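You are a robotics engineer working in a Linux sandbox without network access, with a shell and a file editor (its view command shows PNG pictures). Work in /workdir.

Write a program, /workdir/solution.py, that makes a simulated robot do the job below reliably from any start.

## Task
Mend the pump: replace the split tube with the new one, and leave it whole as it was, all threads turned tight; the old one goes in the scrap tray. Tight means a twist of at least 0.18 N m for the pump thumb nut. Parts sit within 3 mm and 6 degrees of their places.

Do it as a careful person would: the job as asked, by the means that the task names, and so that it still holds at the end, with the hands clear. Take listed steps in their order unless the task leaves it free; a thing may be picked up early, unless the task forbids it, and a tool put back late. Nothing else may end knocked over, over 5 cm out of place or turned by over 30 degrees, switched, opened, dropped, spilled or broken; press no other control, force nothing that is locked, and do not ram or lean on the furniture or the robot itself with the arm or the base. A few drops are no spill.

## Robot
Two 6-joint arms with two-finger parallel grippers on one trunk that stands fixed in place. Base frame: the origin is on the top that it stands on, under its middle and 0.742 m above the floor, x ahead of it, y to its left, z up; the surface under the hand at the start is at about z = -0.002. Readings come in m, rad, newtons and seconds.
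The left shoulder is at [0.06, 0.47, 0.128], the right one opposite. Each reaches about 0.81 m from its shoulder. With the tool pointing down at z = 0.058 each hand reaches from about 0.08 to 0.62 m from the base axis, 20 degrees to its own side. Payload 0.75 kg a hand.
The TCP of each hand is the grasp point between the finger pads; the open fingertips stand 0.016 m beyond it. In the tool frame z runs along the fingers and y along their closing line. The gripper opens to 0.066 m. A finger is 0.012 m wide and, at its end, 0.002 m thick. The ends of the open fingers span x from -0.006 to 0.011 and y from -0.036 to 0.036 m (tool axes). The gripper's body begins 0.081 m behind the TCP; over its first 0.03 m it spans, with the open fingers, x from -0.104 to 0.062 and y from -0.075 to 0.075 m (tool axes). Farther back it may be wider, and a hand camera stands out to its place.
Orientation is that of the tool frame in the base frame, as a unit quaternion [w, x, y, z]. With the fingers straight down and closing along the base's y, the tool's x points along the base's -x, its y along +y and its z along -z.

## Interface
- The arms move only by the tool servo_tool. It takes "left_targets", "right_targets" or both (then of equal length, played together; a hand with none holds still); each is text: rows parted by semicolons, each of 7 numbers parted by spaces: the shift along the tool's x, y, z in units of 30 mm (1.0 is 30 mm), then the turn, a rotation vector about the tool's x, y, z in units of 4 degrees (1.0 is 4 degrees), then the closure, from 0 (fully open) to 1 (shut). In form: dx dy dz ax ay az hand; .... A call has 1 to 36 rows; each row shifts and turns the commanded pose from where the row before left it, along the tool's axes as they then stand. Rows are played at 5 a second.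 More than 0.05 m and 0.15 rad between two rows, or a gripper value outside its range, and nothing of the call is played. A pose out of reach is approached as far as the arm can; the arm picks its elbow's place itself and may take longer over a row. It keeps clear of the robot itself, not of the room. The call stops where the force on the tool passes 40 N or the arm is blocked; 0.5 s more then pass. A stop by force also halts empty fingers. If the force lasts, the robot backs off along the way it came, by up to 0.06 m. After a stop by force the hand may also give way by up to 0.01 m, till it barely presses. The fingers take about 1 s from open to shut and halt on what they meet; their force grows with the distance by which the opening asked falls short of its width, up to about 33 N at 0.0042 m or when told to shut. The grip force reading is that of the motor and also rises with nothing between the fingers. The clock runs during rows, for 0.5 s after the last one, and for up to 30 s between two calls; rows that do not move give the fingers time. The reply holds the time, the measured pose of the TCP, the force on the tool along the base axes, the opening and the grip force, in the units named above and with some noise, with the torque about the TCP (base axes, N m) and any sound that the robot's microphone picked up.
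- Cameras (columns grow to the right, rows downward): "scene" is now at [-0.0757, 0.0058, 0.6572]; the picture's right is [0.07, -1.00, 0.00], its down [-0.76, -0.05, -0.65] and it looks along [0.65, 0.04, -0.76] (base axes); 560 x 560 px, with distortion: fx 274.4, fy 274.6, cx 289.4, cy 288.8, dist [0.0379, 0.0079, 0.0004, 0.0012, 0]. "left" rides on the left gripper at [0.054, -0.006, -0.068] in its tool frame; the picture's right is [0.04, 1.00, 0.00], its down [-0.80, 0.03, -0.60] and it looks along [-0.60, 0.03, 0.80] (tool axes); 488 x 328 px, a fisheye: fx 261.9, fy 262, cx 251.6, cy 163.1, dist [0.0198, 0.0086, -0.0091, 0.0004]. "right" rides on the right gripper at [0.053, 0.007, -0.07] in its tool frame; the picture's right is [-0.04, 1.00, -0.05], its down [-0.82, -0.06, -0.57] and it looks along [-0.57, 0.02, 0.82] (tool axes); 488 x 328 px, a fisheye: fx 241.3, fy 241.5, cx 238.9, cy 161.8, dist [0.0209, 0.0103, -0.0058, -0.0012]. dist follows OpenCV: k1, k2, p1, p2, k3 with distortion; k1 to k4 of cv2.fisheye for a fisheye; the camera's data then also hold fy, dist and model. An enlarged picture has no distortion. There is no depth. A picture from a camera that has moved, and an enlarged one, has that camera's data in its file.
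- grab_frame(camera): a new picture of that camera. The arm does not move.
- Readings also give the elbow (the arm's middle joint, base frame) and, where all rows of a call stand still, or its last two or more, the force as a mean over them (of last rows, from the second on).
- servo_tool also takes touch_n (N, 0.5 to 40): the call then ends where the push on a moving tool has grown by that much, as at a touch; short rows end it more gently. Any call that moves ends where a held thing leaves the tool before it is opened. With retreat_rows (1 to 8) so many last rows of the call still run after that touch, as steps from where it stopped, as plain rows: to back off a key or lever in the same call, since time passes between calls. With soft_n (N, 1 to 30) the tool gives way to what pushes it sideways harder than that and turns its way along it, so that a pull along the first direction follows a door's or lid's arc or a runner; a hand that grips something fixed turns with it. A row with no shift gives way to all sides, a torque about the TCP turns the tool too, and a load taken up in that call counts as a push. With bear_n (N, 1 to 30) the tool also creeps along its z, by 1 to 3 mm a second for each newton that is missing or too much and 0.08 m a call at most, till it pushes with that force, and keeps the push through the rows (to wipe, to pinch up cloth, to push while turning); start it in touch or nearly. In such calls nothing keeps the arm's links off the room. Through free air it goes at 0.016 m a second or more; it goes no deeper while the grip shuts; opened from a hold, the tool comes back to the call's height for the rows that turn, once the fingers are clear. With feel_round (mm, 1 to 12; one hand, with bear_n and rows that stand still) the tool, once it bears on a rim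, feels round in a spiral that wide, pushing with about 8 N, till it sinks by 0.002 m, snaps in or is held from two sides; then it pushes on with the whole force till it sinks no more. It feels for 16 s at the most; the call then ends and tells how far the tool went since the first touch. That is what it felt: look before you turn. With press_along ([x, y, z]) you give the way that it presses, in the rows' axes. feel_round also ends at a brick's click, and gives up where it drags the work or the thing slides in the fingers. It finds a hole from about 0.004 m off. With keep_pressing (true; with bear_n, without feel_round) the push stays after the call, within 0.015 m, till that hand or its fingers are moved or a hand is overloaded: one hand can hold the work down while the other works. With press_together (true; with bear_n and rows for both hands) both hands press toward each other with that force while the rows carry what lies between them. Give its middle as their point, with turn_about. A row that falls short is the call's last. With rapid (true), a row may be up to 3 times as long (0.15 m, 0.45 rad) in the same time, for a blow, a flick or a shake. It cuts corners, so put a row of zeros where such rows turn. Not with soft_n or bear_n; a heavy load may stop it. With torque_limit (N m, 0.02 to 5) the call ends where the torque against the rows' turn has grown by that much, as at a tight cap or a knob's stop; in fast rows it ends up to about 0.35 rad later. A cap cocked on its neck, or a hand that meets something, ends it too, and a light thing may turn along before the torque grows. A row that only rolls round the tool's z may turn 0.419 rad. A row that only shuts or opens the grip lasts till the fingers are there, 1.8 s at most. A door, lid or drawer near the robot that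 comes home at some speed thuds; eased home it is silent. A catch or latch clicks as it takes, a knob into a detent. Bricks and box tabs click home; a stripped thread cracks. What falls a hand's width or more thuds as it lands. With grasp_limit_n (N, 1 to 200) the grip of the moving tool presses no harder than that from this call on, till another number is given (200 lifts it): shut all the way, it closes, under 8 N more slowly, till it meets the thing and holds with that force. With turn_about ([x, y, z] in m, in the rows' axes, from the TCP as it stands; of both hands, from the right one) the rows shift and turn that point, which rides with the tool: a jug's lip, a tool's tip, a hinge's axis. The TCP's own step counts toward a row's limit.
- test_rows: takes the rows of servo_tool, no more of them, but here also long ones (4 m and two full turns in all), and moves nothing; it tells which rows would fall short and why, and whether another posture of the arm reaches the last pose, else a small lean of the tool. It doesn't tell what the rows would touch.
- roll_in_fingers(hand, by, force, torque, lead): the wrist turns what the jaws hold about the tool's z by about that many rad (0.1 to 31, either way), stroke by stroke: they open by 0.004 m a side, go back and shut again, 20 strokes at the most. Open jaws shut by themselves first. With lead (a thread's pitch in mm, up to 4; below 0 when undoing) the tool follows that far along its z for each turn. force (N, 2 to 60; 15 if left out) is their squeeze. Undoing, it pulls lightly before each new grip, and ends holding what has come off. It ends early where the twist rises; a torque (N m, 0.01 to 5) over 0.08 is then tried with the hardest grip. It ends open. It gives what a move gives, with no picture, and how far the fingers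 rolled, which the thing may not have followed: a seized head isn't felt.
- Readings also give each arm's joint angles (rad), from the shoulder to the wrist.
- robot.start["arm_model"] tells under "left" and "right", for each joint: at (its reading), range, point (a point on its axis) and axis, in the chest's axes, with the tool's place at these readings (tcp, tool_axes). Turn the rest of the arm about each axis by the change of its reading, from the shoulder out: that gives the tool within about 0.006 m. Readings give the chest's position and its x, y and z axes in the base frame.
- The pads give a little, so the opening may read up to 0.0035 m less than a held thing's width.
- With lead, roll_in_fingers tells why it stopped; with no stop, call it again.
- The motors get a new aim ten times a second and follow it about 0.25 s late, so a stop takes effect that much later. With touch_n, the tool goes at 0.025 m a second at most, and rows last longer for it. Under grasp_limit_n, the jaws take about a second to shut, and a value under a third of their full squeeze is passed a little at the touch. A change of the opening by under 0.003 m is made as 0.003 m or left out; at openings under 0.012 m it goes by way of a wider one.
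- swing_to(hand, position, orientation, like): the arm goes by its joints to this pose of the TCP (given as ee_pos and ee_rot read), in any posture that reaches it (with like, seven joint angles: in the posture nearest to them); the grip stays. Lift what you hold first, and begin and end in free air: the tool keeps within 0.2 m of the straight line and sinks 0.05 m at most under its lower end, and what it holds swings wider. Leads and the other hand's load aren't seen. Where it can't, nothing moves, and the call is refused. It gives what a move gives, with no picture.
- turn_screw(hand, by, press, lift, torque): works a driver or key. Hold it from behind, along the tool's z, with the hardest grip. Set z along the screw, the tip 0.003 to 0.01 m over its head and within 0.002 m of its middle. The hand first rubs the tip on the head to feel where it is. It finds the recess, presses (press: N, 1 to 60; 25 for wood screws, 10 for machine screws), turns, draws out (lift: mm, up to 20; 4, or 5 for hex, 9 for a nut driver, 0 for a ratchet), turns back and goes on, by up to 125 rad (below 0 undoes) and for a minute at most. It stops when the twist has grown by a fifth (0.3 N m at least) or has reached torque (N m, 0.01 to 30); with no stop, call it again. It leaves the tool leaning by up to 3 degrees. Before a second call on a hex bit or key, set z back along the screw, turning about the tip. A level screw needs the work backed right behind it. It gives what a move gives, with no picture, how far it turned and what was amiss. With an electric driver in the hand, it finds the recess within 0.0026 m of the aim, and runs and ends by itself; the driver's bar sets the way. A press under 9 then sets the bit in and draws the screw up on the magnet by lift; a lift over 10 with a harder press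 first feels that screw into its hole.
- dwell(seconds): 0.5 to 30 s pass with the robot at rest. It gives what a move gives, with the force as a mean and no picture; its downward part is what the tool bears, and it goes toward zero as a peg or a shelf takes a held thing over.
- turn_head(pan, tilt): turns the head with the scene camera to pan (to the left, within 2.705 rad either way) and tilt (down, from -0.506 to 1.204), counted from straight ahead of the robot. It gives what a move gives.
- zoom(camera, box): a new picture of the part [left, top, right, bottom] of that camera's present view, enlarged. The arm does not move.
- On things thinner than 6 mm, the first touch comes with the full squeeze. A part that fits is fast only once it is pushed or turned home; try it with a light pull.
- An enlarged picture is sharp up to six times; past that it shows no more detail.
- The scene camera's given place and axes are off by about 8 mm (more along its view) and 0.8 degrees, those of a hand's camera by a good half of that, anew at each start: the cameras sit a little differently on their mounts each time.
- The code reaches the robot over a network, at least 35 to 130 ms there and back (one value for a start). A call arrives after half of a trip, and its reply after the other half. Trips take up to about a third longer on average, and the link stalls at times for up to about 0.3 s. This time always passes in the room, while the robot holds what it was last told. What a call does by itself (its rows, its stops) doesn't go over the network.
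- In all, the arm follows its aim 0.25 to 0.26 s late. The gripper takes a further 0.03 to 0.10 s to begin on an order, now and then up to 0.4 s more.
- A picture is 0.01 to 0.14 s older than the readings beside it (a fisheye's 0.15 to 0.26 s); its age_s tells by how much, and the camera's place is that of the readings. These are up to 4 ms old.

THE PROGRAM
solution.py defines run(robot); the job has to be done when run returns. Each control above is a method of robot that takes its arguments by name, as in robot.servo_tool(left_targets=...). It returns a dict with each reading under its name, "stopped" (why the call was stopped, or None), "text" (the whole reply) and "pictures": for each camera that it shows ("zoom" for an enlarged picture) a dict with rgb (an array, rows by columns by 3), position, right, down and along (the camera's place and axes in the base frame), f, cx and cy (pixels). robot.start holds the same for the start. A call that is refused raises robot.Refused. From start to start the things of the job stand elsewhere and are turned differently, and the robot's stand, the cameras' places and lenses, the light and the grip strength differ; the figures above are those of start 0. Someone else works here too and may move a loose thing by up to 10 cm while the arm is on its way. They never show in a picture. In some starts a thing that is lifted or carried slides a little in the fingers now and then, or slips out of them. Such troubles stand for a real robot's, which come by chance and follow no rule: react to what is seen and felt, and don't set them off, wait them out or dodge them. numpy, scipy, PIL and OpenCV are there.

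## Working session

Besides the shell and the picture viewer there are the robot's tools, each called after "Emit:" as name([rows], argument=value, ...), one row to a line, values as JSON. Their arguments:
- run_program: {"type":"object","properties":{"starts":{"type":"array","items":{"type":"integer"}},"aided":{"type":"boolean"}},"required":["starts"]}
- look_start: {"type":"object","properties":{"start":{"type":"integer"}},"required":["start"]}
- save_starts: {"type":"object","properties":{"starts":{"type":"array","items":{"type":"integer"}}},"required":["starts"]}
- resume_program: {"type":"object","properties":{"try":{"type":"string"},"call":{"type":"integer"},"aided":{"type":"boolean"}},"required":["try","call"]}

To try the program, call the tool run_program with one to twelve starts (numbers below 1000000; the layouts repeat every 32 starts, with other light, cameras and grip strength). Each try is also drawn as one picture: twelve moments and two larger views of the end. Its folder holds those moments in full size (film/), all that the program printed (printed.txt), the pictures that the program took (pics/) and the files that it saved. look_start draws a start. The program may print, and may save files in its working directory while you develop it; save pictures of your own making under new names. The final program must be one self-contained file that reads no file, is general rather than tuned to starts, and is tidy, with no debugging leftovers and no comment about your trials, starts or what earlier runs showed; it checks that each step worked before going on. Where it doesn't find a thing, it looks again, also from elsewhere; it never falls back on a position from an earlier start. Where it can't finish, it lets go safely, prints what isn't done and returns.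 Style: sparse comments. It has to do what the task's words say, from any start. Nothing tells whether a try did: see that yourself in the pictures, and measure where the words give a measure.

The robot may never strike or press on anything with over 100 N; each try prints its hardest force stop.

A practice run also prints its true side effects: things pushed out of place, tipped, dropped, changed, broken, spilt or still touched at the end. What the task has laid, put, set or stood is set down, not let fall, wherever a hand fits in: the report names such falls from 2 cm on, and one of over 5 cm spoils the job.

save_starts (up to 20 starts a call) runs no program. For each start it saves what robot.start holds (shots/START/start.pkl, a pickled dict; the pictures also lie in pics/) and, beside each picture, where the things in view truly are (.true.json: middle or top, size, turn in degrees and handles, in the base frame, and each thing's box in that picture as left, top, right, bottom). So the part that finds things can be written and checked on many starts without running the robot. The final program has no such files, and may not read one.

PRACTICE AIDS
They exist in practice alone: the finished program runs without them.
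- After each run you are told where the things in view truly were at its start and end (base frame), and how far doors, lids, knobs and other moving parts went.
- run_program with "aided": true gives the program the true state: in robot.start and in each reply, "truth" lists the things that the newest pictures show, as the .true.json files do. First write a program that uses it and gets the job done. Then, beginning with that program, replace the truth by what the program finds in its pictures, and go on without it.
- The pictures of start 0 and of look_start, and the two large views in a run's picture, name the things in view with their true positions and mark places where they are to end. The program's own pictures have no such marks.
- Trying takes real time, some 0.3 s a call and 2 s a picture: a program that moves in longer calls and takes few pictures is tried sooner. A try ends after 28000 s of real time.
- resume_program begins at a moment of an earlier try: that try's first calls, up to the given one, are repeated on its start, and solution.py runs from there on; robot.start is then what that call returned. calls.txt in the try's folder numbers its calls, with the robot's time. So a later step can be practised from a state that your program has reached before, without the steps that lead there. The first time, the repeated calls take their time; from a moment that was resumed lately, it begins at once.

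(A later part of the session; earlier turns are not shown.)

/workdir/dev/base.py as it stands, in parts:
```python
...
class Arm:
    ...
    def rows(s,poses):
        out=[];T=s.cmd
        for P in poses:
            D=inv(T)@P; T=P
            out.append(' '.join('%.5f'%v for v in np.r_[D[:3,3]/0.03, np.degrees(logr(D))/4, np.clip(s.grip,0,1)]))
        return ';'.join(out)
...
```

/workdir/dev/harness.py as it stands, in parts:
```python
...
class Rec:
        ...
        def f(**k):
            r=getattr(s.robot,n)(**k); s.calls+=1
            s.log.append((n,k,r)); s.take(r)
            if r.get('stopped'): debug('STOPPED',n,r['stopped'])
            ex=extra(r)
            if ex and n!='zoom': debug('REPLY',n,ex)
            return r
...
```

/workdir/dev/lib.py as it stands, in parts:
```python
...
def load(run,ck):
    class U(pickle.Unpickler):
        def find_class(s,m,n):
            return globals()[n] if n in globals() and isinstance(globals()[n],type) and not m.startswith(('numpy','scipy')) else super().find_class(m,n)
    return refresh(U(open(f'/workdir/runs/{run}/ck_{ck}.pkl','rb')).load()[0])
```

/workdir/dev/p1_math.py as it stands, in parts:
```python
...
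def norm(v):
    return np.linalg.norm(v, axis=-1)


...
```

```bash
cd /workdir; echo == 131; sed -n 1,45p runs/029_start131/debug.txt | cut -c1-190 | sed 's/  */ /g'
```

```text
== 131
[3 5s] search pump False [260. 0. 62.8] [(0.33, -80, 0), (0.27, 100, 0), (0.24, -90, 0), (0.21, 70, 0), (0.19, 90, 0)]
[4 5s] fit 1 scene 0.71 cam [ 0. 0. 22.2 0. 0. 0. ] pump 0.71 [ 2.1 11. 0. 0. 0. -2.5]
[5 5s] fit 2 scene 0.40 cam [ 0. 0. 21.9 0. 0. 0. ] pump 0.40 [ -1.4 -12.9 0. 0. 0. -2.6]
[6 5s] fit 3 scene 0.77 cam [-3.1 -5.4 21.7 0.4 -0.2 0.1] left nut 0.85 [ 0. -0. -0.1 0. 0. -13.3] right nut 0.83 [-0. 0. 0.1 0. 0. 13.8]
[6 5s] calibrated 1.018 [ 0. -0. 0. 0. 0. -0.] [ 0. 0. -0. 0. 0. -0.] [320.6 -47.7 48.3] res [0.5]
[7 5s] mount left 0.870 [-5.2 -0.4 -7. -0. -0. -0.1]
[9 11s] fit 4 left 0.34 cam [ 2.6 -19.3 -16.4 -2.2 -3.2 1. ] left nut 0.48 [ 0. 0. 0.4 0. 0. -1.8] right nut 0.20 [-0. 0. 0. 0. 0. -0.1]
[11 14s] fit 5 left 0.16 cam [ 3.2 -7.4 -8.4 -2.7 -0.9 0.7] left nut 0.07 [-0. -0. 0. 0. 0. 3.1] right nut 0.07 [-0. -0. -0. 0. 0. -0.6]
[13 18s] fit 6 left 0.72 cam [ 5.9 -19.7 -18.8 -2.5 -1.5 0.9] left nut 0.91 [-0. -0. 0.1 0. 0. -1.7] right nut 0.92 [ 0. -0. 0.1 0. 0. 1.2]
[13 18s] calibrated 0.994 [ 0.7 0.4 0. -0.3 -3.3 1.8] [ 0. 0. -0. 0. 0. -0.] [312.2 -40.9 66.5] res [0.1 0.1]
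[15 21s] fit 7 left 0.62 cam [-1.3 -5. 0.2 0. 0.1 0.2] left nut 0.88 [ 0. 0. 0.2 0. 0. -0.3] right nut 0.35 [ 0. -0. 0.2 0. 0. 0.7]
[15 21s] calibrated 1.026 [ 0.1 0.5 -0. -0.1 -3.3 1.1] [-0. 0. -0. -0. -0. 0.] [319.8 -39.5 60.8] res [0.2 0.5 0.5]
Setback: the left camera does not make out the pump.
[15 21s] CHECKPOINT trouble15
[17 25s] search pump False [318.1 -39.7 62.6] [(0.5, -83, 0), (0.34, 97, 0), (0.27, -93, 0), (0.25, -73, 0), (0.23, 87, 0)]
[18 25s] fit 8 scene 0.77 cam [0. 0. 2.1 0. 0. 0. ] pump 0.77 [ 0.3 -0.2 0. 0. 0. 0. ]
[19 25s] fit 9 scene 0.77 cam [ 0.5 -1.5 2.8 0.1 0.1 0. ] left nut 0.87 [ 0. -0. -0.1 0. 0. -0.1] right nut 0.86 [ 0. 0. 0.1 0. 0. -0.5]
[19 25s] calibrated 1.016 [ 0. -0. 0. 0. 0. 0.] [-0. -0. 0. 0. -0. -0.] [319.8 -46.5 49.3] res [0.5]
[20 25s] mount left 0.883 [-5.2 -0.4 -7. 0. -0. -0.1]
[22 30s] fit 10 left 0.63 cam [ 5.3 -19. -18.3 -2.4 -1.3 0.9] left nut 0.84 [0. 0. 0.1 0. 0. 0.4] right nut 0.89 [ 0. -0. 0.2 0. 0. -0.9]
[22 30s] calibrated 0.999 [ 0.7 0.5 0.1 -0.1 -3.3 1.7] [ 0. -0. 0. -0. 0. 0.] [313.5 -39.7 65.1] res [0.2 0.1]
[24 33s] fit 11 left 0.76 cam [-0.9 0.3 1. -0. -0. -0. ] left nut 0.82 [-0. -0. 0.1 0. 0. -0.2] right nut 0.86 [-0. -0. 0.3 0. 0. 0.9]
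[24 33s] calibrated 1.012 [ 0.5 0.5 0.1 -0.1 -3.4 1.5] [-0. 0. 0. 0. -0. -0.] [316.2 -40.1 62.1] res [0.2 0.7 0.6]
[26 37s] fit 12 left 0.76 cam [ 0.6 0.1 0.1 0.1 -0.1 0.1] left nut 0.88 [0. 0. 0.1 0. 0. 0.1] right nut 0.87 [ 0. -0. 0.1 0. 0. 0.2]
[26 37s] calibrated 1.016 [ 0.3 0.5 0.1 -0.1 -3.3 1.4] [0. 0. 0. 0. 0. 0.] [317. -39.7 61.8] res [0.2 0.6 0.5 0.4]
[28 40s] fit 13 left 0.63 cam [ 0. -1.7 0.1 -0. -0.1 0.2] left nut 0.86 [ 0. 0. 0.2 0. 0. -0.1] right nut 0.37 [ 0. -0. 0.1 0. 0. 0.5]
[28 40s] calibrated 1.020 [ 0.1 0.6 -0.4 -0.1 -2.9 1.1] [-0. 0. 0. -0. -0. 0.] [318.8 -39.1 63.1] res [0.2 0.5 0.5 0.3 0.8]
[29 40s] mount right 0.968 [ 1. -6.1 1.7 -0. -0.1 0.2]
[32 47s] fit 14 right 0.72 cam [11.6 -2.5 -1.7 0.1 -0.2 -0.6] left nut 0.92 [-0. -0. 0.2 0. 0. -0.5] right nut 0.84 [-0. 0. 0.1 0. 0. -1. ]
[32 47s] calibrated 1.019 [ 0.4 0.5 -0.4 -0.1 -2.8 1.1] [-1. 0.1 -0. -0.1 -0.3 -0.2] [315.7 -40.2 63.8] res [0.3 0.5 0.5 0.3 0.8 0.1]
[34 50s] fit 15 right 0.76 cam [ 0.1 -0.2 0.4 -0.5 -0.2 -0.1] left nut 0.82 [-0. 0. 0.1 0. 0. 0.6] right nut 0.86 [0. 0. 0.1 0. 0. 0.1]
[34 50s] calibrated 1.020 [ 0.5 0.5 -0.4 -0.1 -2.9 1.1] [-1. 0.1 0. -0.3 -0.1 -0. ] [315.5 -40.6 63.3] res [0.3 0.4 0.5 0.3 0.8 0.9 0.9]
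[36 55s] fit 16 right 0.76 cam [-0. 0.1 0.4 0.4 0.5 0.1] left nut 0.82 [-0. -0. 0.4 0. 0. -0.8] right nut 0.78 [-0. -0. 0.3 0. 0. 0. ]
[36 55s] calibrated 1.021 [ 0.5 0.5 -0.3 -0.1 -2.9 1.1] [-1. 0.1 0. -0.1 -0.2 -0.1] [315.4 -40.5 63.5] res [0.3 0.4 0.5 0.3 0.8 0.5 1.5 1.2]
[38 58s] fit 17 right 0.72 cam [ 0.9 -0.4 -0.1 0.1 -0.4 -0. ] left nut 0.79 [-0. -0. 0.4 0. 0. 1.9] right nut 0.91 [-0. -0. 0.2 0. 0. 0.4]
[38 58s] calibrated 1.021 [ 0.6 0.4 -0.4 -0.1 -2.8 1.1] [-0.8 -0. 0. -0.2 -0.1 0.3] [314. -40.3 64.4] res [0.4 0.5 0.5 0.3 0.8 0.5 1.6 1.6 0.9]
[40 61s] search new tube False [293.7 128.4 13.3] [(0.69, -173, 0), (0.59, -163, 0), (0.5, 177, 0), (0.42, 7, 0), (0.42, 17, 0)]
[41 61s] fit 18 scene 0.90 cam [0. 0. 0.6 0. 0. 0. ] new tube 0.90 [0.3 1.1 0. 0. 0. 2.3]
[42 61s] search scrap tray False [ 341.6 -268.7 13.3] [(0.8, -173, 0), (0.72, -3, 0), (0.68, -83, 0), (0.63, -93, 0), (0.45, -163, 0)]
[43 61s] fit 19 scene 0.88 cam [ 0. 0. -1.1 0. 0. 0. ] scrap tray 0.88 [-0.5 1.3 0. 0. 0. -3.7]
[43 61s] ERR pump [ 5.4 -3.5 3.9] yaw -0
[43 61s] ERR scrap tray [2.8 0. 3.6] yaw 179
[43 61s] ERR cover [ 6.5 -3.4 1.3] yaw -0
[43 61s] ERR left nut [ 6.7 -3.6 1.7] yaw -14
[43 61s] ERR right nut [ 6.4 -3. 1.7] yaw 15
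```

```bash
cd /workdir; echo == 134; sed -n 612,640p runs/029_start134/debug.txt | sed 's/  */ /g'| cut -c1-200; echo == 140; n=$(grep -n "left the tool" runs/029_start140/debug.txt | head -1 | cut -d: -f1); sed -n "$((n-12)),$((n+14))p" runs/029_start140/debug.txt | sed 's/  */ /g'| cut -c1-200
```

```text
== 134
[570 1006s] fit 209 right 0.74 cam [-0.1 0.1 0.2 -0.2 -0.1 -0. ] pump 0.64 [0. 0. 0. 0. 0. 0.1] right nut 0.94 [ 0. -0. -1. 0. -0. 4.]
[570 1006s] fit 210 right 0.74 cam [-0.1 0.1 0.2 -0.2 -0.1 -0. ] pump 0.64 [0. 0. 0. 0. 0. 0.1] right nut 0.95 [ 0. -0. -1. 0. -0. 4.1]
[571 1013s] settle [-0.6 0.7 -0.3 1.3 -0.6 0.3] [ -2.4 -30.6 22.3 13.8 -8.3 -7. ]
[572 1015s] regrip 25.400 22.700 height 2.087 in tool [-0.1 0.5 20.4] tips 6.491
[575 1035s] stroke False 2.883 twist 0.131 lag -7.211
[575 1035s] TRUTH pump thumb nut [([0.214, 0.051, 0.092], 158.0, 0, [0.085, 0.1]), ([0.224, -0.054, 0.094], -2.0, 0, [0.087, 0.101])]
[577 1036s] fit 211 right 0.74 cam [-0.1 0.1 0.2 -0.2 -0.1 -0. ] pump 0.65 [0. 0. 0. 0. 0. 0.1] right nut 0.93 [ 0. 0. -0.7 0. -0. 5. ]
[577 1036s] fit 212 right 0.75 cam [-0.1 0.1 0.2 -0.2 -0.1 -0. ] pump 0.65 [0. 0. 0. 0. 0. 0.1] right nut 0.94 [ 0. 0. -0.7 0. -0. 4.9]
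[578 1042s] settle [-0.4 1.2 -0.6 1.5 -0.7 0.3] [ -2.2 -30.8 21.5 13.7 -9.5 -20.6]
[579 1043s] settle [ 0. 0.5 -0.7 1.2 -0.8 -0.7] [ -2. -29.4 20.6 11.5 -7.8 -4.4]
[580 1045s] regrip 25.400 22.800 height 1.372 in tool [ 0.1 0.6 20.9] tips 6.274
[583 1065s] stroke False 2.885 twist 0.172 lag -7.265
[583 1065s] TRUTH pump thumb nut [([0.214, 0.051, 0.092], 158.0, 0, [0.085, 0.1]), ([0.223, -0.054, 0.094], 29.0, 0, [0.086, 0.101])]
[585 1066s] fit 213 right 0.73 cam [ 0.1 0. 0.5 -0.2 -0.1 -0. ] pump 0.65 [ 0. -0. 0. 0. 0. 0.] right nut 0.88 [-0. 0. -0.8 0. -0. 1.7]
[585 1066s] fit 214 right 0.72 cam [ 0.1 0. 0.5 -0.2 -0.1 -0. ] pump 0.65 [ 0. -0. 0. 0. 0. 0.] right nut 0.87 [-0. 0. -0.8 0. -0. 1.8]
[586 1073s] settle [-0.5 0.2 -1.7 1.2 -0.7 0.3] [ -1.9 -30. 21.6 12.7 -6.9 -19.1]
[587 1075s] settle [-0.3 -0.2 -1.7 1.1 -0.7 -0.3] [ -2.4 -28.6 21.7 13.3 -5.9 -11. ]
[588 1076s] settle [ 0.1 -0.1 -1.8 1.1 -0.8 -0.2] [ -2.2 -26.9 21.8 11.4 -6.8 -10.4]
[590 1080s] regrip 25.100 22.600 height 0.569 in tool [ 0.4 0.3 21.9] tips 6.512
[593 1101s] STOPPED servo_tool stopped in row 32 (right hand): the force on the tool passed its limit at 41 N (the readings are from after the stop); the commanded pose is now the measured one
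[593 1101s] REPLY servo_tool {'stops so far': '1, the hardest at 41 N', 'stopped in row 32 (right hand)': 'the force on the tool passed its limit at 41 N (the readings are from after the stop); the co
Setback: the right arm stopped: stopped in row 32 (right hand): the force on the tool passed its limit at 41 N (the readings are from after the stop); the commanded pose is now the measured one.
[593 1101s] CHECKPOINT trouble593
[594 1102s] REPLY servo_tool {'stops so far': '1, the hardest at 41 N'}
[595 1108s] REPLY servo_tool {'stops so far': '1, the hardest at 41 N'}
[596 1108s] fit 215 scene 0.69 cam [0. 0. 1.4 0. 0. 0. ] pump 0.69 [3.2 0.4 0. 0. 0. 0. ]
[597 1111s] REPLY servo_tool {'stops so far': '1, the hardest at 41 N'}
[598 1111s] fit 216 right 0.60 cam [ 0.7 -0.4 -0.7 -0.1 -0.1 -0.1] pump 0.56 [-0.1 -0.2 0. 0. 0. -0. ] right nut 0.79 [-0.2 0.1 0.1 0. -0. 0.3]
[598 1111s] fit 217 right 0.59 cam [ 0.7 -0.4 -0.7 -0.1 -0.1 -0.1] pump 0.55 [-0.1 -0.2 0. 0. 0. -0. ] right nut 0.79 [-0.2 0.1 0.1 0. -0. 0.2]
== 140
[308 486s] seated new tube [ 0.8 0.3 0.2 0. 0.2 -0.1]
[308 486s] CHECKPOINT s5
[308 486s] STEP put_in cover
[308 486s] plan cover right cost 0.518 grasp 45 to [299.8 -57.3 84.3]
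[311 493s] fit 131 right 0.94 cam [-0. -0.1 1.8 0.6 -0.2 0. ] cover 0.94 [-0.1 0.1 -0. -0.1 -0.1 -0. ]
[313 496s] fit 132 right 0.98 cam [-0. -0.1 2.1 0.8 -0.3 0. ] cover 0.98 [-0.1 -0.1 -0. -0.1 -0.2 0.1]
[313 496s] settle [-3.9 -0. -0. -1. 0.5 -0.3] [12.5 11.7 0.3 1.7 -0.3 19. ]
[314 498s] settle [-2.1 -0.1 -0.1 -1.1 0. 0.1] [12.7 12. 0.2 6.6 1.3 13.1]
[315 500s] came down [-1.8 -0.4 -0.8 -1.1 -0. 0.1]
[315 500s] settle [-1.8 -0.4 -0.8 -1.1 -0. 0.1] [11.6 14.7 0.9 6.7 -1.8 11.4]
[316 502s] settle [-0.2 -0.3 -0.5 -1.1 -0.5 -0. ] [12.1 16.3 -0.1 3.3 -0.6 14.7]
[317 504s] took cover 0.022 33.000 [-0.2 -0.2 -0.4 -1.2 -0.5 0.1]
[319 506s] STOPPED servo_tool stopped in row 1 (right hand): the held thing left the tool; the commanded pose is now the measured one
[319 506s] REPLY servo_tool {'stopped in row 1 (right hand)': 'the held thing left the tool; the commanded pose is now the measured one'}
Setback: the right arm stopped: stopped in row 1 (right hand): the held thing left the tool; the commanded pose is now the measured one.
[319 506s] CHECKPOINT trouble319
[322 510s] fit 133 scene 0.80 cam [0. 0. 0.3 0. 0. 0. ] pump 0.80 [-0.1 0.1 0. 0. 0. 0.1]
[323 510s] fit 134 scene 0.77 cam [ 0.3 -0.6 0.1 0.3 0.1 -0.2] scrap tray 0.77 [-4.4 -1.2 0. 0. 0. -0.1]
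[324 510s] fit 135 scene 0.91 cam [-0.2 0. 0.5 0.1 -0. -0. ] left nut 0.91 [-0.6 -1.2 0. 0. 0. 0. ]
[325 510s] fit 136 scene 0.85 cam [-0.3 0.1 0.3 0.1 -0. -0. ] right nut 0.85 [-2. 1. 0. 0. 0. 0.6]
[326 510s] search cover False [ 148.2 -217.3 1. ] [(0.7, -83, 0), (0.44, -73, 0), (0.38, -93, 0), (0.34, -173, 0), (0.3, -63, 0)]
[327 510s] fit 137 scene 0.97 cam [0. 0. 0.1 0. 0. 0. ] cover 0.97 [ 0.7 -0.6 0. 0. 0. 1.5]
[327 510s] ERR pump [-0.8 -3.4 6.3] yaw -1
[327 510s] ERR scrap tray [-6.7 0.2 5.7] yaw 179
[327 510s] ERR cover [-0.4 -1.1 5.2] yaw -0
[327 510s] ERR left nut [ 2.3 -1.4 2.8] yaw -166
[327 510s] ERR right nut [ 1. -3.3 2.8] yaw 74
```

```bash
cd /workdir; cat lg.py sh.py; python3 lg.py 029_start134 580 595 | cut -c1-220
```

```text
import pickle,sys,numpy as np
L=[x for x in pickle.load(open(f'/workdir/runs/{sys.argv[1]}/log.pkl','rb')) if x[0]!='fit']
a,b=int(sys.argv[2]),int(sys.argv[3]); off=int(sys.argv[4]) if len(sys.argv)>4 else 0
for i in range(a,b+1):
    n,k,r=L[i-off]
    if n!='servo_tool': print(i,n); continue
    s='left' if 'left_targets' in k else 'right'; rows=k[s+'_targets'].split(';')
    print(i,s,len(rows),[round(float(v),2) for v in rows[-1].split()],r['time_s'],r[s+'_ee_pos'],r[s+'_joint angles'],r[s+'_wrist_force'],r[s+'_torque'],r[s+'_finger_gap'],r[s+'_grasp_force'])
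print(L[b-off][2]['text'][-300:])
import pickle,numpy as np,sys
def show(run,a,b,off=0):
    L=[x for x in pickle.load(open(f'/workdir/runs/{run}/log.pkl','rb')) if x[0]!='fit']
    for i in range(a,b+1):
        n,k,r=L[i-off]
        if n!='servo_tool': continue
        s='left' if 'left_targets' in k else 'right'; rows=k[s+'_targets'].split(';')
        tcp=np.array(r[s+'_ee_pos']); nuts=[t for t in r.get('truth',[]) if t['name']=='pump thumb nut']
        t=min(nuts,key=lambda t:np.linalg.norm(tcp-t['centre'])) if nuts else None
        print(i,len(rows),r['time_s'],'q6 %.2f'%r[s+'_joint angles'][6],'Tz %.2f'%r[s+'_torque'][2],'gap %.1f'%(r[s+'_finger_gap']*1e3),r[s+'_grasp_force'],np.round(tcp*1e3,1),t and (t['centre'],t['yaw'],t['tilt']))
show(sys.argv[1],*map(int,sys.argv[2:]))
580 right 3 [0.0, 0.0, 0.0, 0.0, 0.0, 0.0, 0.69] 1045.0 [0.2275, -0.0606, 0.1035] [1.197, 0.375, 0.0, 1.475, -0.031, 1.349, -2.847] [1.7, 6.6, -0.5] [-0.01, 0.19, 0.0] 0.0254 22.8
581 right 3 [0.0, 0.0, 0.0, 0.0, 0.0, 0.0, 1.0] 1046.2 [0.2275, -0.0606, 0.1035] [1.197, 0.375, 0.0, 1.475, -0.031, 1.349, -2.847] [2.8, 6.8, 0.2] [-0.01, 0.18, -0.01] 0.0251 32.4
582 right 36 [-0.0, 0.0, 0.0, 0.0, 0.0, 1.13, 1.0] 1057.1 [0.2275, -0.0593, 0.1033] [1.197, 0.375, 0.0, 1.475, -0.031, 1.344, -0.002] [0.2, 1.4, -0.9] [0.3, -0.03, 0.16] 0.0251 32.7
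583 right 36 [0.0, -0.0, -0.0, 0.0, 0.0, 1.13, 1.0] 1064.9 [0.2278, -0.0602, 0.1034] [1.196, 0.375, 0.0, 1.475, -0.03, 1.347, 2.85] [0.2, 0.5, -0.2] [0.16, 0.05, 0.17] 0.0251 32.1
584 right 3 [0.0, 0.0, 0.0, 0.0, 0.0, 0.0, 0.48] 1066.2 [0.2278, -0.0602, 0.1033] [1.196, 0.375, 0.0, 1.475, -0.03, 1.347, 2.855] [0.9, 1.8, -2.5] [0.0, 0.08, 0.07] 0.0343 0.1
585 zoom
586 right 15 [0.0, 0.0, 0.0, -0.0, 0.0, -5.44, 0.48] 1072.9 [0.2283, -0.0605, 0.1035] [1.196, 0.375, 0.0, 1.475, -0.033, 1.347, -2.831] [0.0, 0.3, -2.1] [0.11, -0.05, -0.08] 0.0343 0.1
587 right 6 [0.03, 0.02, -0.0, -0.04, 0.07, -0.07, 0.48] 1074.7 [0.2281, -0.0601, 0.1035] [1.196, 0.375, 0.0, 1.475, -0.033, 1.346, -2.841] [2.0, 5.1, -1.5] [0.02, 0.05, 0.04] 0.0343 0.1
588 right 6 [0.03, 0.02, -0.0, -0.04, 0.07, -0.07, 0.48] 1076.4 [0.2277, -0.0602, 0.1036] [1.196, 0.375, 0.0, 1.475, -0.03, 1.347, -2.84] [2.2, 3.7, -0.8] [-0.07, 0.11, 0.04] 0.0343 0.0
589 right 6 [0.03, 0.02, -0.0, -0.04, 0.07, -0.07, 0.48] 1078.2 [0.2271, -0.0617, 0.1037] [1.196, 0.375, 0.0, 1.475, -0.031, 1.356, -2.838] [-2.0, -3.3, -2.3] [-0.03, -0.04, 0.0] 0.0343 0.0
590 right 3 [0.0, 0.0, 0.0, 0.0, 0.0, 0.0, 0.69] 1079.8 [0.2274, -0.0609, 0.1034] [1.197, 0.375, 0.0, 1.475, -0.031, 1.351, -2.838] [-0.7, -4.7, -0.7] [0.23, 0.07, 0.04] 0.0251 22.6
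591 right 3 [0.0, 0.0, 0.0, 0.0, 0.0, 0.0, 1.0] 1080.9 [0.2274, -0.0609, 0.1034] [1.197, 0.375, 0.0, 1.475, -0.031, 1.351, -2.838] [-1.8, -3.7, -0.5] [0.18, 0.09, 0.02] 0.0248 32.1
592 right 36 [0.0, -0.0, 0.0, -0.0, 0.0, 1.13, 1.0] 1093.9 [0.2278, -0.0591, 0.1034] [1.197, 0.375, 0.0, 1.475, -0.031, 1.342, 0.005] [-0.6, -3.7, -0.1] [0.31, 0.01, 0.13] 0.0251 32.4
593 right 36 [0.0, -0.0, -0.0, 0.0, -0.0, 1.13, 1.0] 1100.9 [0.2259, -0.0552, 0.1035] [1.199, 0.375, 0.0, 1.471, -0.019, 1.33, 2.419] [1.1, 3.9, 0.3] [0.23, -0.08, -0.09] 0.0216 33.6
594 right 3 [0.0, 0.0, 0.0, 0.0, 0.0, 0.0, 0.52] 1102.3 [0.2253, -0.0576, 0.1034] [1.199, 0.375, 0.0, 1.471, -0.019, 1.342, 2.417] [0.5, 3.4, -0.2] [0.08, -0.07, -0.04] 0.0316 0.0
595 right 26 [0.0, 0.0, 0.0, 0.0, 0.0, 0.0, 0.52] 1108.0 [0.2705, -0.3462, 0.2185] [0.559, -0.349, 0.0, 1.962, -0.033, 1.574, -0.042] [4.0, 4.1, 1.7] [0.08, -0.05, -0.08] 0.0316 0.0
-0.033, 1.574, -0.042]
right_elbow: [0.0199, -0.4951, 0.4301]
right joints allow a turn about the tool's z of: [2.967, -2.967]
chest position: [-0.0001, 0.0002, 0.128]
chest axes: [[1.0, 0.0, 0.0], [0.0, 1.0, 0.0], [0.0, 0.0, 1.0]]
head pan, tilt: [-0.182, 1.201]
stops so far: 1, the hardest at 41 N
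```

```bash
cd /workdir; echo == 142; n=$(grep -n "left the tool" runs/029_start142/debug.txt | head -1 | cut -d: -f1); sed -n "$((n-14)),$((n+40))p" runs/029_start142/debug.txt | grep -v "ERR\|REPLY\|settle" | sed 's/  */ /g'| cut -c1-170; echo == 141;  n=$(grep -n "Setback" runs/029_start141/debug.txt | head -1 | cut -d: -f1); sed -n "$((n-22)),$((n+2))p" runs/029_start141/debug.txt | grep -v "ERR\|REPLY" | sed 's/  */ /g'| cut -c1-170
```

```text
== 142
[194 358s] CHECKPOINT s2
[194 358s] STEP take_off cover
[194 358s] plan cover right cost 4.393 grasp 45 to [ 140.6 -119.9 -2.8]
[196 361s] fit 94 right 0.72 cam [-0.7 -0.9 0.5 -0.1 -0. 0. ] pump 0.67 [-0.2 0.2 0. 0. 0. -0. ] cover 0.83 [-0. -0.2 0. 0. -0. -0. ]
[196 361s] fit 95 right 0.72 cam [-0.7 -0.9 0.5 -0.1 -0. 0. ] pump 0.67 [-0.2 0.2 0. 0. 0. -0. ] cover 0.83 [-0. -0.2 0. 0. -0. -0. ]
[198 364s] fit 96 right 0.76 cam [-0.6 -0.8 0.8 -0.1 -0.1 0. ] pump 0.72 [-0.2 0.2 0. 0. 0. -0.1] cover 0.82 [-0. 0. 0.1 0.1 -0.1 0. ]
[198 364s] fit 97 right 0.75 cam [-0.6 -0.8 0.8 -0.1 -0.1 0. ] pump 0.72 [-0.2 0.2 0. 0. 0. -0.1] cover 0.82 [-0. 0. 0.1 0.1 -0.1 0. ]
[200 369s] came down [ 0.5 0.7 1. 0.1 -0.4 0. ]
[201 370s] took cover 0.022 32.800 [ 0.3 0.6 1. 0.1 -0.4 -0.1]
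[204 373s] fit 98 right 0.81 cam [-0.2 -0.3 0.5 -0.1 -0.1 -0. ] pump 0.79 [-0.1 0.1 0. 0. 0. 0. ] cover 0.84 [-0. -0.2 -0.2 0.1 0. -0. ]
[204 373s] fit 99 right 0.81 cam [-0.2 -0.3 0.5 -0.1 -0.1 -0. ] pump 0.79 [-0.1 0.1 0. 0. 0. 0. ] cover 0.84 [ 0. -0.2 -0.2 0.1 0. -0. ]
[205 376s] STOPPED servo_tool stopped in row 6 (right hand): the held thing left the tool; the commanded pose is now the measured one
Setback: the right arm stopped: stopped in row 6 (right hand): the held thing left the tool; the commanded pose is now the measured one.
[205 376s] CHECKPOINT trouble205
[208 380s] fit 100 scene 0.77 cam [0. 0. 0. 0. 0. 0.] pump 0.77 [0.2 0.4 0. 0. 0. 0.1]
[209 380s] fit 101 scene 0.86 cam [-0. 0.2 0.3 -0.2 -0. 0.1] scrap tray 0.86 [ 1.2 -0.2 0. 0. 0. 0.2]
[210 380s] fit 102 scene 0.96 cam [-0.4 -0.1 0.7 -0. -0.1 0. ] left nut 0.96 [ 0.1 -2.6 0. 0. 0. -0.3]
[211 380s] fit 103 scene 0.90 cam [-0.3 0.1 0.4 0.1 -0.1 -0. ] right nut 0.90 [-1. -1.6 0. 0. 0. 0.6]
[212 380s] fit 104 scene 0.84 cam [-0.1 -0.2 1.1 0.2 -0.1 -0.1] new tube 0.84 [-0.3 -1.9 0. 0. 0. -0.1]
[213 380s] search cover False [ 179.6 -103.6 -2.8] [(0.34, -89, 0), (0.34, -79, 0), (0.31, -169, 0), (0.28, 1, 0), (0.26, -99, 0)]
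[214 380s] fit 105 scene 0.75 cam [ 0. 0. -1.6 0. 0. 0. ] cover 0.75 [-0.3 -3.5 0. 0. 0. 5.3]
[215 380s] fit 106 scene 0.54 cam [ 0. 0. -0.5 0. 0. 0. ] cover 0.54 [-2.8 4.1 0. 0. 0. -4.7]
[216 380s] fit 107 scene 0.38 cam [0. 0. 0. 0. 0. 0.] cover 0.38 [0.8 1.6 0. 0. 0. 5.3]
[217 380s] search cover True [ 179.6 -103.6 -2.8] [(0.52, -93, 30), (0.51, -93, 30), (0.51, -81, 30), (0.51, -77, 30), (0.51, -79, 15)]
[218 380s] fit 108 scene 0.61 cam [ 0. 0. -0.1 0. 0. 0. ] cover 0.61 [ 0.9 -2.3 0.5 14.9 -4.2 -0.6]
[219 380s] fit 109 scene 0.68 cam [0. 0. 9.6 0. 0. 0. ] cover 0.68 [ 7.4 0.9 -19.1 -21.3 3. -4.9]
[220 380s] fit 110 scene 0.57 cam [ 0. 0. 10.1 0. 0. 0. ] cover 0.57 [ 11.7 3.7 -15. -0.5 -1.8 -0.4]
[221 380s] fit 111 scene 0.67 cam [0. 0. 5.7 0. 0. 0. ] cover 0.67 [ 5.8 1.3 -8. 6. -16.1 -3.8]
[222 380s] fit 112 scene 0.67 cam [0. 0. 9.7 0. 0. 0. ] cover 0.67 [10.8 26.9 -1.5 37.6 -5.6 -4.8]
[223 380s] search cover True [ 179.6 -103.6 84.4] [(0.43, -79, 15), (0.37, -79, 0), (0.35, -79, 15), (0.34, -80, 15), (0.34, -75, 30)]
[224 380s] fit 113 scene 0.57 cam [ 0. 0. 10.2 0. 0. 0. ] cover 0.57 [ 14.2 14.1 -13.9 12.7 5. 1.3]
[225 380s] fit 114 scene 0.57 cam [0. 0. 8.4 0. 0. 0. ] cover 0.57 [ 9.7 7. -13.8 -3.4 1.2 -0.3]
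[226 380s] fit 115 scene 0.23 cam [ 0. 0. -3.1 0. 0. 0. ] cover 0.23 [ 1.1 -1.6 4.5 -0.7 -10.8 0.9]
[227 380s] fit 116 scene 0.33 cam [0. 0. 0.7 0. 0. 0. ] cover 0.33 [-2.7 2.8 -0.1 -7.6 -3.8 2.8]
[228 380s] fit 117 scene 0.46 cam [ 0. 0. -0.8 0. 0. 0. ] cover 0.46 [10. 1.3 0.7 -1. 3.2 -5.8]
[229 380s] fit 118 scene 0.27 cam [0. 0. 3.6 0. 0. 0. ] cover 0.27 [ -0.5 -10.9 -0.8 -0.7 11. 10.3]
[229 380s] plan cover right cost 1.327 grasp 36 to [ 140.6 -119.9 -2.8]
[231 392s] fit 119 right 0.63 cam [ 0.2 -0.1 -0.1 -0. -0. -0. ] cover 0.63 [-1.5 -1.8 0. 0. -0. 0.1]
[231 392s] fit 120 right 0.63 cam [ 0. 0. -0.2 0. 0. 0. ] cover 0.63 [-1.6 -2. 0. 0. -0. 0.1]
[233 395s] fit 121 right 0.64 cam [ 0. -0. -0.8 0. -0. -0. ] cover 0.64 [-0.3 0. 0. -0. -0. 0. ]
[233 395s] fit 122 right 0.63 cam [ 0. 0. -0.9 0. 0. 0. ] cover 0.63 [-0.3 0. 0. 0. -0. 0. ]
[234 398s] came down [ 0.3 -3.7 -3.2 -0.8 0.1 0. ]
== 141
[545 933s] lower 3.721 lag 2.816 xy [331.1 -14.1] F [-2.5, -3.5, 0.8]
[546 934s] lower 1.346 lag 3.509 xy [331.5 -13.3] F [-3.9, -6.0, -1.2]
[547 935s] lower 1.339 lag 4.209 xy [331.5 -12.9] F [0.8, 0.6, 2.7]
[548 936s] lower 3.406 lag 2.842 xy [331.5 -13.6] F [-5.5, -9.8, 0.0]
[549 937s] lower 1.354 lag 4.487 xy [332.1 -12.8] F [1.7, 0.3, 3.1]
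[550 937s] lower 1.984 lag 5.504 xy [332.6 -13.3] F [0.4, -0.9, 2.7]
[551 938s] lower 0.176 lag 8.328 xy [332.6 -13.4] F [4.3, 6.4, 12.0]
[552 939s] lower 0.068 lag 11.261 xy [332.7 -13.5] F [3.6, 5.8, 14.0]
[553 939s] fit 203 right 0.75 cam [-0.7 0.2 0.2 0. -0.1 -0.1] pump 0.73 [0.1 0.2 0. 0. 0. 0.2] right nut 0.80 [-0.2 -0. 0.1 0.1 -0.4 0.7]
[553 939s] fit 204 right 0.75 cam [-0.7 0.2 0.2 0. -0.1 -0.1] pump 0.73 [0.1 0.2 0. 0. 0. 0.2] right nut 0.80 [-0.2 -0. 0.1 0.1 -0.4 0.8]
[553 939s] inserted right nut [ -0.1 0.4 6.3 -1.1 -0.9 120.4]
[554 940s] CHECKPOINT on_right nut
[556 944s] stroke False 2.847 twist 0.090 lag 13.824
[556 944s] TRUTH pump thumb nut [([0.321, 0.098, 0.092], -3.0, 0, [0.085, 0.099]), ([0.326, -0.012, 0.099], 124.0, 0, [0.091, 0.106])]
[559 947s] fit 205 right 0.60 cam [-0.8 -0.9 0.2 0.1 -0.3 -0. ] pump 0.63 [-0.2 0.2 0. 0. 0. 0.2] right nut 0.51 [-0.1 -0.1 0.8 0. -0. -4.6]
[559 947s] fit 206 right 0.60 cam [-0.8 -0.9 0.2 0.1 -0.3 -0. ] pump 0.63 [-0.2 0.2 0. 0. 0. 0.2] right nut 0.51 [-0.1 -0.1 0.8 0. -0. -4.5]
[559 947s] fit 207 right 0.92 cam [0. 0. 0.3 0. 0. 0. ] right nut 0.92 [ 0.2 -0.7 -0.6 0.2 -0.1 -14.2]
[559 947s] fit 208 right 0.91 cam [0. 0. 0.2 0. 0. 0. ] right nut 0.91 [ 0.1 -0.7 -0.6 0.1 -0.1 0.7]
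[559 947s] fit 209 right 0.69 cam [-0.7 -0.9 0.1 0. -0.1 -0. ] pump 0.61 [-0.2 0.2 0. 0. 0. 0.1] right nut 0.92 [-0.8 -0.3 0.7 0. -0. 0.2]
[559 947s] fit 210 right 0.69 cam [-0.7 -0.9 0.1 0. -0.1 -0. ] pump 0.62 [-0.2 0.2 0. 0. 0. 0.1] right nut 0.91 [-0.8 -0.2 0.7 0. -0. 0.3]
[560 952s] STOPPED servo_tool stopped in row 10 (right hand): the torque grew by the amount asked; the commanded pose is now the measured one
Setback: the fingers do not get clear of the cover.
[560 952s] CHECKPOINT trouble560
[563 957s] fit 211 scene 0.80 cam [0. 0. 0.7 0. 0. 0. ] pump 0.80 [-1.3 0.6 0. 0. 0. 0.4]
```

```bash
cd /workdir; python3 sh.py 029_start134 572 629 | cut -c1-150; sed -n 640,700p runs/029_start134/debug.txt | grep "regrip\|stroke\|tighten\|seated" | cut -c1-120
```

```text
572 3 1014.6 q6 -2.85 Tz 0.00 gap 25.4 22.7 [227.5 -60.4 103.8] ([0.224, -0.055, 0.095], -37.0, 0)
573 3 1015.8 q6 -2.85 Tz -0.02 gap 25.4 32.4 [227.5 -60.4 103.8] ([0.224, -0.055, 0.095], -37.0, 0)
574 36 1026.9 q6 -0.01 Tz 0.12 gap 25.4 32.2 [227.5 -59.  103.5] ([0.223, -0.055, 0.095], 161.0, 0)
575 36 1034.7 q6 2.85 Tz 0.13 gap 25.1 32.2 [227.9 -60.4 103.7] ([0.224, -0.054, 0.094], -2.0, 0)
576 3 1035.8 q6 2.85 Tz 0.10 gap 34.3 0.0 [228.  -60.3 103.6] ([0.224, -0.054, 0.094], -3.0, 0)
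578 15 1041.7 q6 -2.83 Tz -0.06 gap 34.3 0.0 [228.3 -61.5 103.4] ([0.224, -0.054, 0.094], -3.0, 0)
579 6 1043.4 q6 -2.85 Tz 0.05 gap 34.3 0.1 [227.9 -60.9 103.5] ([0.224, -0.054, 0.094], -3.0, 0)
580 3 1045.0 q6 -2.85 Tz 0.00 gap 25.4 22.8 [227.5 -60.6 103.5] ([0.224, -0.054, 0.094], -2.0, 0)
581 3 1046.2 q6 -2.85 Tz -0.01 gap 25.1 32.4 [227.5 -60.6 103.5] ([0.224, -0.054, 0.094], -2.0, 0)
582 36 1057.1 q6 -0.00 Tz 0.16 gap 25.1 32.7 [227.5 -59.3 103.3] ([0.223, -0.055, 0.094], -166.0, 0)
583 36 1064.9 q6 2.85 Tz 0.17 gap 25.1 32.1 [227.8 -60.2 103.4] ([0.223, -0.054, 0.094], 29.0, 0)
584 3 1066.2 q6 2.85 Tz 0.07 gap 34.3 0.1 [227.8 -60.2 103.3] ([0.223, -0.054, 0.093], 29.0, 0)
586 15 1072.9 q6 -2.83 Tz -0.08 gap 34.3 0.1 [228.3 -60.5 103.5] ([0.223, -0.054, 0.093], 29.0, 0)
587 6 1074.7 q6 -2.84 Tz 0.04 gap 34.3 0.1 [228.1 -60.1 103.5] ([0.223, -0.054, 0.093], 29.0, 0)
588 6 1076.4 q6 -2.84 Tz 0.04 gap 34.3 0.0 [227.7 -60.2 103.6] ([0.223, -0.054, 0.093], 29.0, 0)
589 6 1078.2 q6 -2.84 Tz 0.00 gap 34.3 0.0 [227.1 -61.7 103.7] ([0.223, -0.054, 0.093], 29.0, 0)
590 3 1079.8 q6 -2.84 Tz 0.04 gap 25.1 22.6 [227.4 -60.9 103.4] ([0.224, -0.054, 0.093], 29.0, 0)
591 3 1080.9 q6 -2.84 Tz 0.02 gap 24.8 32.1 [227.4 -60.9 103.4] ([0.224, -0.055, 0.093], 29.0, 0)
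592 36 1093.9 q6 0.01 Tz 0.13 gap 25.1 32.4 [227.8 -59.1 103.4] ([0.223, -0.055, 0.093], -133.0, 0)
593 36 1100.9 q6 2.42 Tz -0.09 gap 21.6 33.6 [225.9 -55.2 103.5] ([0.224, -0.059, 0.093], -152.0, 0)
594 3 1102.3 q6 2.42 Tz -0.04 gap 31.6 0.0 [225.3 -57.6 103.4] ([0.224, -0.059, 0.093], -152.0, 0)
595 26 1108.0 q6 -0.04 Tz -0.08 gap 31.6 0.0 [ 270.5 -346.2  218.5] ([0.224, -0.059, 0.093], -159.0, 0)
597 10 1111.0 q6 -0.03 Tz -0.10 gap 31.6 0.1 [216.6 -96.7 161.2] ([0.224, -0.059, 0.093], -159.0, 0)
599 9 1113.8 q6 -0.04 Tz -0.10 gap 31.6 0.0 [ 270.3 -346.   219.7] ([0.224, -0.059, 0.093], -159.0, 0)
601 11 1116.7 q6 -0.04 Tz -0.09 gap 44.6 0.1 [228.4 -69.9 143.3] ([0.224, -0.059, 0.093], -159.0, 0)
603 10 1119.7 q6 -0.04 Tz 0.10 gap 44.6 0.1 [229.8 -68.3 121.7] ([0.224, -0.059, 0.093], -159.0, 0)
605 6 1121.8 q6 -0.04 Tz 0.06 gap 44.6 0.0 [229.  -64.  121.6] ([0.224, -0.059, 0.093], -159.0, 0)
606 9 1124.2 q6 -0.04 Tz -0.07 gap 44.6 0.1 [228.9 -64.3 102.5] ([0.224, -0.059, 0.093], -159.0, 0)
607 3 1125.8 q6 -0.04 Tz 0.03 gap 25.4 33.0 [228.5 -63.8 102.1] ([0.224, -0.059, 0.093], -159.0, 0)
608 36 1136.9 q6 1.97 Tz -0.25 gap 25.4 33.0 [228.7 -64.3 101.8] ([0.224, -0.058, 0.092], 85.0, 0)
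609 3 1138.2 q6 1.96 Tz -0.06 gap 34.3 0.1 [228.4 -63.8 101.9] ([0.224, -0.058, 0.092], 86.0, 0)
611 7 1141.0 q6 -0.50 Tz -0.11 gap 34.3 0.0 [228.5 -64.4 102.1] ([0.224, -0.058, 0.092], 86.0, 0)
612 6 1142.8 q6 -0.52 Tz -0.02 gap 34.3 0.2 [229.1 -64.4 101.9] ([0.224, -0.058, 0.092], 86.0, 0)
613 6 1144.6 q6 -0.51 Tz -0.02 gap 34.3 0.1 [229.  -63.1 102. ] ([0.224, -0.058, 0.092], 86.0, 0)
614 6 1146.3 q6 -0.51 Tz 0.10 gap 34.3 0.1 [229.3 -63.1 100.6] ([0.224, -0.058, 0.092], 86.0, 0)
615 3 1147.7 q6 -0.51 Tz 0.01 gap 25.1 33.3 [228.9 -63.  100.6] ([0.225, -0.058, 0.092], 86.0, 0)
616 24 1157.2 q6 -0.26 Tz 0.02 gap 25.1 33.2 [228.4 -63.5 100.5] ([0.224, -0.058, 0.092], 72.0, 0)
617 3 1158.3 q6 -0.24 Tz 0.36 gap 25.1 32.7 [228.2 -63.3 100.5] ([0.224, -0.058, 0.092], 71.0, 0)
618 3 1159.7 q6 -0.22 Tz 0.08 gap 34.0 0.0 [228.7 -63.1 100.5] ([0.224, -0.058, 0.092], 71.0, 0)
620 3 1162.0 q6 -0.22 Tz -0.04 gap 25.1 32.8 [228.2 -63.6 100.5] ([0.224, -0.058, 0.092], 71.0, 0)
621 24 1163.3 q6 -0.20 Tz -0.26 gap 25.1 32.8 [228.2 -63.5 100.5] ([0.224, -0.058, 0.092], 70.0, 0)
622 3 1164.5 q6 -0.19 Tz 0.42 gap 25.1 33.0 [228.2 -63.5 100.5] ([0.224, -0.058, 0.092], 69.0, 0)
623 1 1165.2 q6 -0.18 Tz 0.37 gap 25.1 32.8 [228.1 -63.5 100.5] ([0.224, -0.058, 0.092], 69.0, 0)
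624 3 1166.6 q6 -0.17 Tz 0.09 gap 44.3 0.1 [228.4 -62.8 100.1] ([0.224, -0.058, 0.092], 69.0, 0)
625 1 1167.4 q6 -0.17 Tz 0.02 gap 44.3 0.0 [228.3 -63.3 105.3] ([0.224, -0.058, 0.092], 69.0, 0)
626 4 1168.7 q6 -0.17 Tz -0.06 gap 44.3 0.1 [227.7 -64.3 128. ] ([0.224, -0.058, 0.092], 69.0, 0)
628 3 1170.5 q6 -0.17 Tz -0.01 gap 54.3 0.0 [227.7 -64.3 128.4] ([0.224, -0.058, 0.092], 69.0, 0)
629 11 1173.3 q6 -0.07 Tz -0.11 gap 54.3 0.1 [ 271.8 -343.7  215.7] ([0.224, -0.058, 0.092], 69.0, 0)
[608 1137s] stroke True 2.000 twist -0.233 lag 0.000
[615 1148s] regrip 25.100 33.300 height 0.143 in tool [ 1.7 -0.1 19.9] tips 4.093
[617 1158s] tighten 0.367
[620 1162s] regrip 25.100 32.800 height -0.183 in tool [-0.9  0.2 19.8] tips 3.616
```

```bash
cd /workdir; cat > jolt.py <<'E'
import pickle,sys,glob,numpy as np
from multiprocessing import Pool
def one(f):
    L=[x for x in pickle.load(open(f,'rb')) if x[0]!='fit']; out=[]; last=None; lg={}; seats=[]
    for i,(n,k,r) in enumerate(L):
        t=[t for t in r.get('truth',[]) if t['name']=='detergent pump' and 'centre' in t]
        c=np.array(t[0]['centre']) if t else None
        if n=='servo_tool':
            s='left' if 'left_targets' in k else 'right'; rows=[[float(v) for v in x.split()] for x in k[s+'_targets'].split(';')]
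            g=r[s+'_finger_gap']*1e3; d=0 if c is None or last is None else np.linalg.norm(c-last)*1e3
            lost=rows[0][6]>.6 and lg.get(s,(0,0))[0]>.6 and 22<lg[s][1]<30 and g<lg[s][1]-1.3
            if d>2.1 or lost: out.append(f"{i}:{s[0]} n{len(rows)} az{rows[0][5]*.07:.3f} tl{k.get('torque_limit')} gap {lg[s][1]:.1f}>{g:.1f} moved {d:.1f} {str(r['stopped'])[8:55]}")
            lg[s]=(rows[-1][6],g)
            if k.get('torque_limit')==0.07 and r['stopped']: seats.append(round(r[s+'_torque'][2],2))
        if c is not None: last=c
    return f.split('/')[-2],out,seats
S=[]
for r,o,s in Pool(2).map(one,sorted(sum([glob.glob(f'/workdir/runs/{p}*/log.pkl') for p in sys.argv[1:]],[])),1):
    S+=s
    if o: print(r,*o,sep='\n   ')
print(len(S),sorted(S))
E
python3 jolt.py 023 024 025 029
```

```text
024_start34
   516:r n7 az0.346 tl0.07 gap 25.4>25.4 moved 2.2 
024_start38
   447:l n36 az0.079 tl0.07 gap 25.4>21.1 moved 4.1 in row 35 (left hand): the held thing left the 
   448:l n3 az0.000 tlNone gap 21.1>31.3 moved 2.2 
024_start46
   550:r n6 az0.340 tl0.07 gap 25.8>26.2 moved 3.6 
025_start72
   259:r n27 az0.074 tlNone gap 22.6>19.7 moved 0.0 
029_start128
   246:r n3 az0.000 tlNone gap 24.4>5.2 moved 0.0 
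   273:l n3 az0.000 tlNone gap 23.8>5.2 moved 0.0 
029_start129
   234:r n3 az0.000 tlNone gap 23.8>5.2 moved 0.0 
   259:l n3 az0.000 tlNone gap 23.9>5.2 moved 0.0 
029_start130
   221:r n3 az0.000 tlNone gap 24.6>5.5 moved 0.0 
   248:l n3 az0.000 tlNone gap 24.1>5.5 moved 0.0 
029_start131
   251:r n3 az0.000 tlNone gap 24.6>5.5 moved 0.0 
   276:l n3 az0.000 tlNone gap 24.2>5.5 moved 0.0 
029_start133
   260:r n3 az0.000 tlNone gap 24.1>5.5 moved 0.0 
   285:l n3 az0.000 tlNone gap 23.8>5.5 moved 0.0 
029_start134
   251:r n3 az0.000 tlNone gap 24.3>5.4 moved 0.0 
   278:l n3 az0.000 tlNone gap 23.8>5.4 moved 0.0 
   527:r n6 az0.387 tl0.07 gap 25.1>25.1 moved 3.2 
   593:r n36 az0.079 tl0.07 gap 25.1>21.6 moved 4.5 in row 32 (right hand): the force on the tool p
029_start136
   222:r n3 az0.000 tlNone gap 24.4>5.6 moved 0.0 
   247:r n3 az0.000 tlNone gap 24.8>5.6 moved 0.0 
029_start137
   282:r n3 az0.000 tlNone gap 23.9>5.6 moved 0.0 
   308:l n3 az0.000 tlNone gap 24.5>5.6 moved 0.0 
029_start140
   234:r n3 az0.000 tlNone gap 24.1>5.7 moved 0.0 
   260:l n3 az0.000 tlNone gap 24.6>5.7 moved 0.0 
   319:r n5 az-0.000 tlNone gap 23.2>0.0 moved 0.0 in row 1 (right hand): the held thing left the 
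029_start141
   269:r n3 az0.000 tlNone gap 24.4>5.8 moved 0.0 
   295:l n3 az0.000 tlNone gap 24.5>5.8 moved 0.0 
   556:r n7 az0.344 tl0.07 gap 26.6>26.5 moved 2.2 
029_start142
   264:r n3 az0.000 tlNone gap 23.9>5.6 moved 0.0 
   289:l n3 az0.000 tlNone gap 23.9>5.6 moved 0.0 
   421:l n9 az0.401 tl0.07 gap 25.7>25.7 moved 3.6 
029_start143
   231:r n3 az0.000 tlNone gap 23.8>5.4 moved 0.0 
   257:l n3 az0.000 tlNone gap 24.5>5.8 moved 0.0 
74 [-0.41, -0.38, -0.38, -0.37, -0.36, -0.35, -0.35, -0.35, -0.35, -0.34, -0.33, -0.33, -0.33, -0.33, -0.31, -0.31, -0.31, -0.31, -0.3, -0.3, -0.3, -0.3, -0.29, -0.29, -0.29, -0.29, -0.29, -0.29, -0.29, -0.29, -0.28, -0.28, -0.27, -0.27, -0.27, -0.26, -0.26, -0.26, -0.26, -0.26, -0.25, -0.25, -0.25, -0.24, -0.24, -0.24, -0.24, -0.23, -0.23, -0.23, -0.23, -0.23, -0.23, -0.23, -0.22, -0.22, -0.22, -0.22, -0.22, -0.22, -0.22, -0.21, -0.2, -0.2, -0.2, -0.2, -0.19, -0.18, -0.17, -0.14, -0.13, -0.09, -0.04, -0.03]
```

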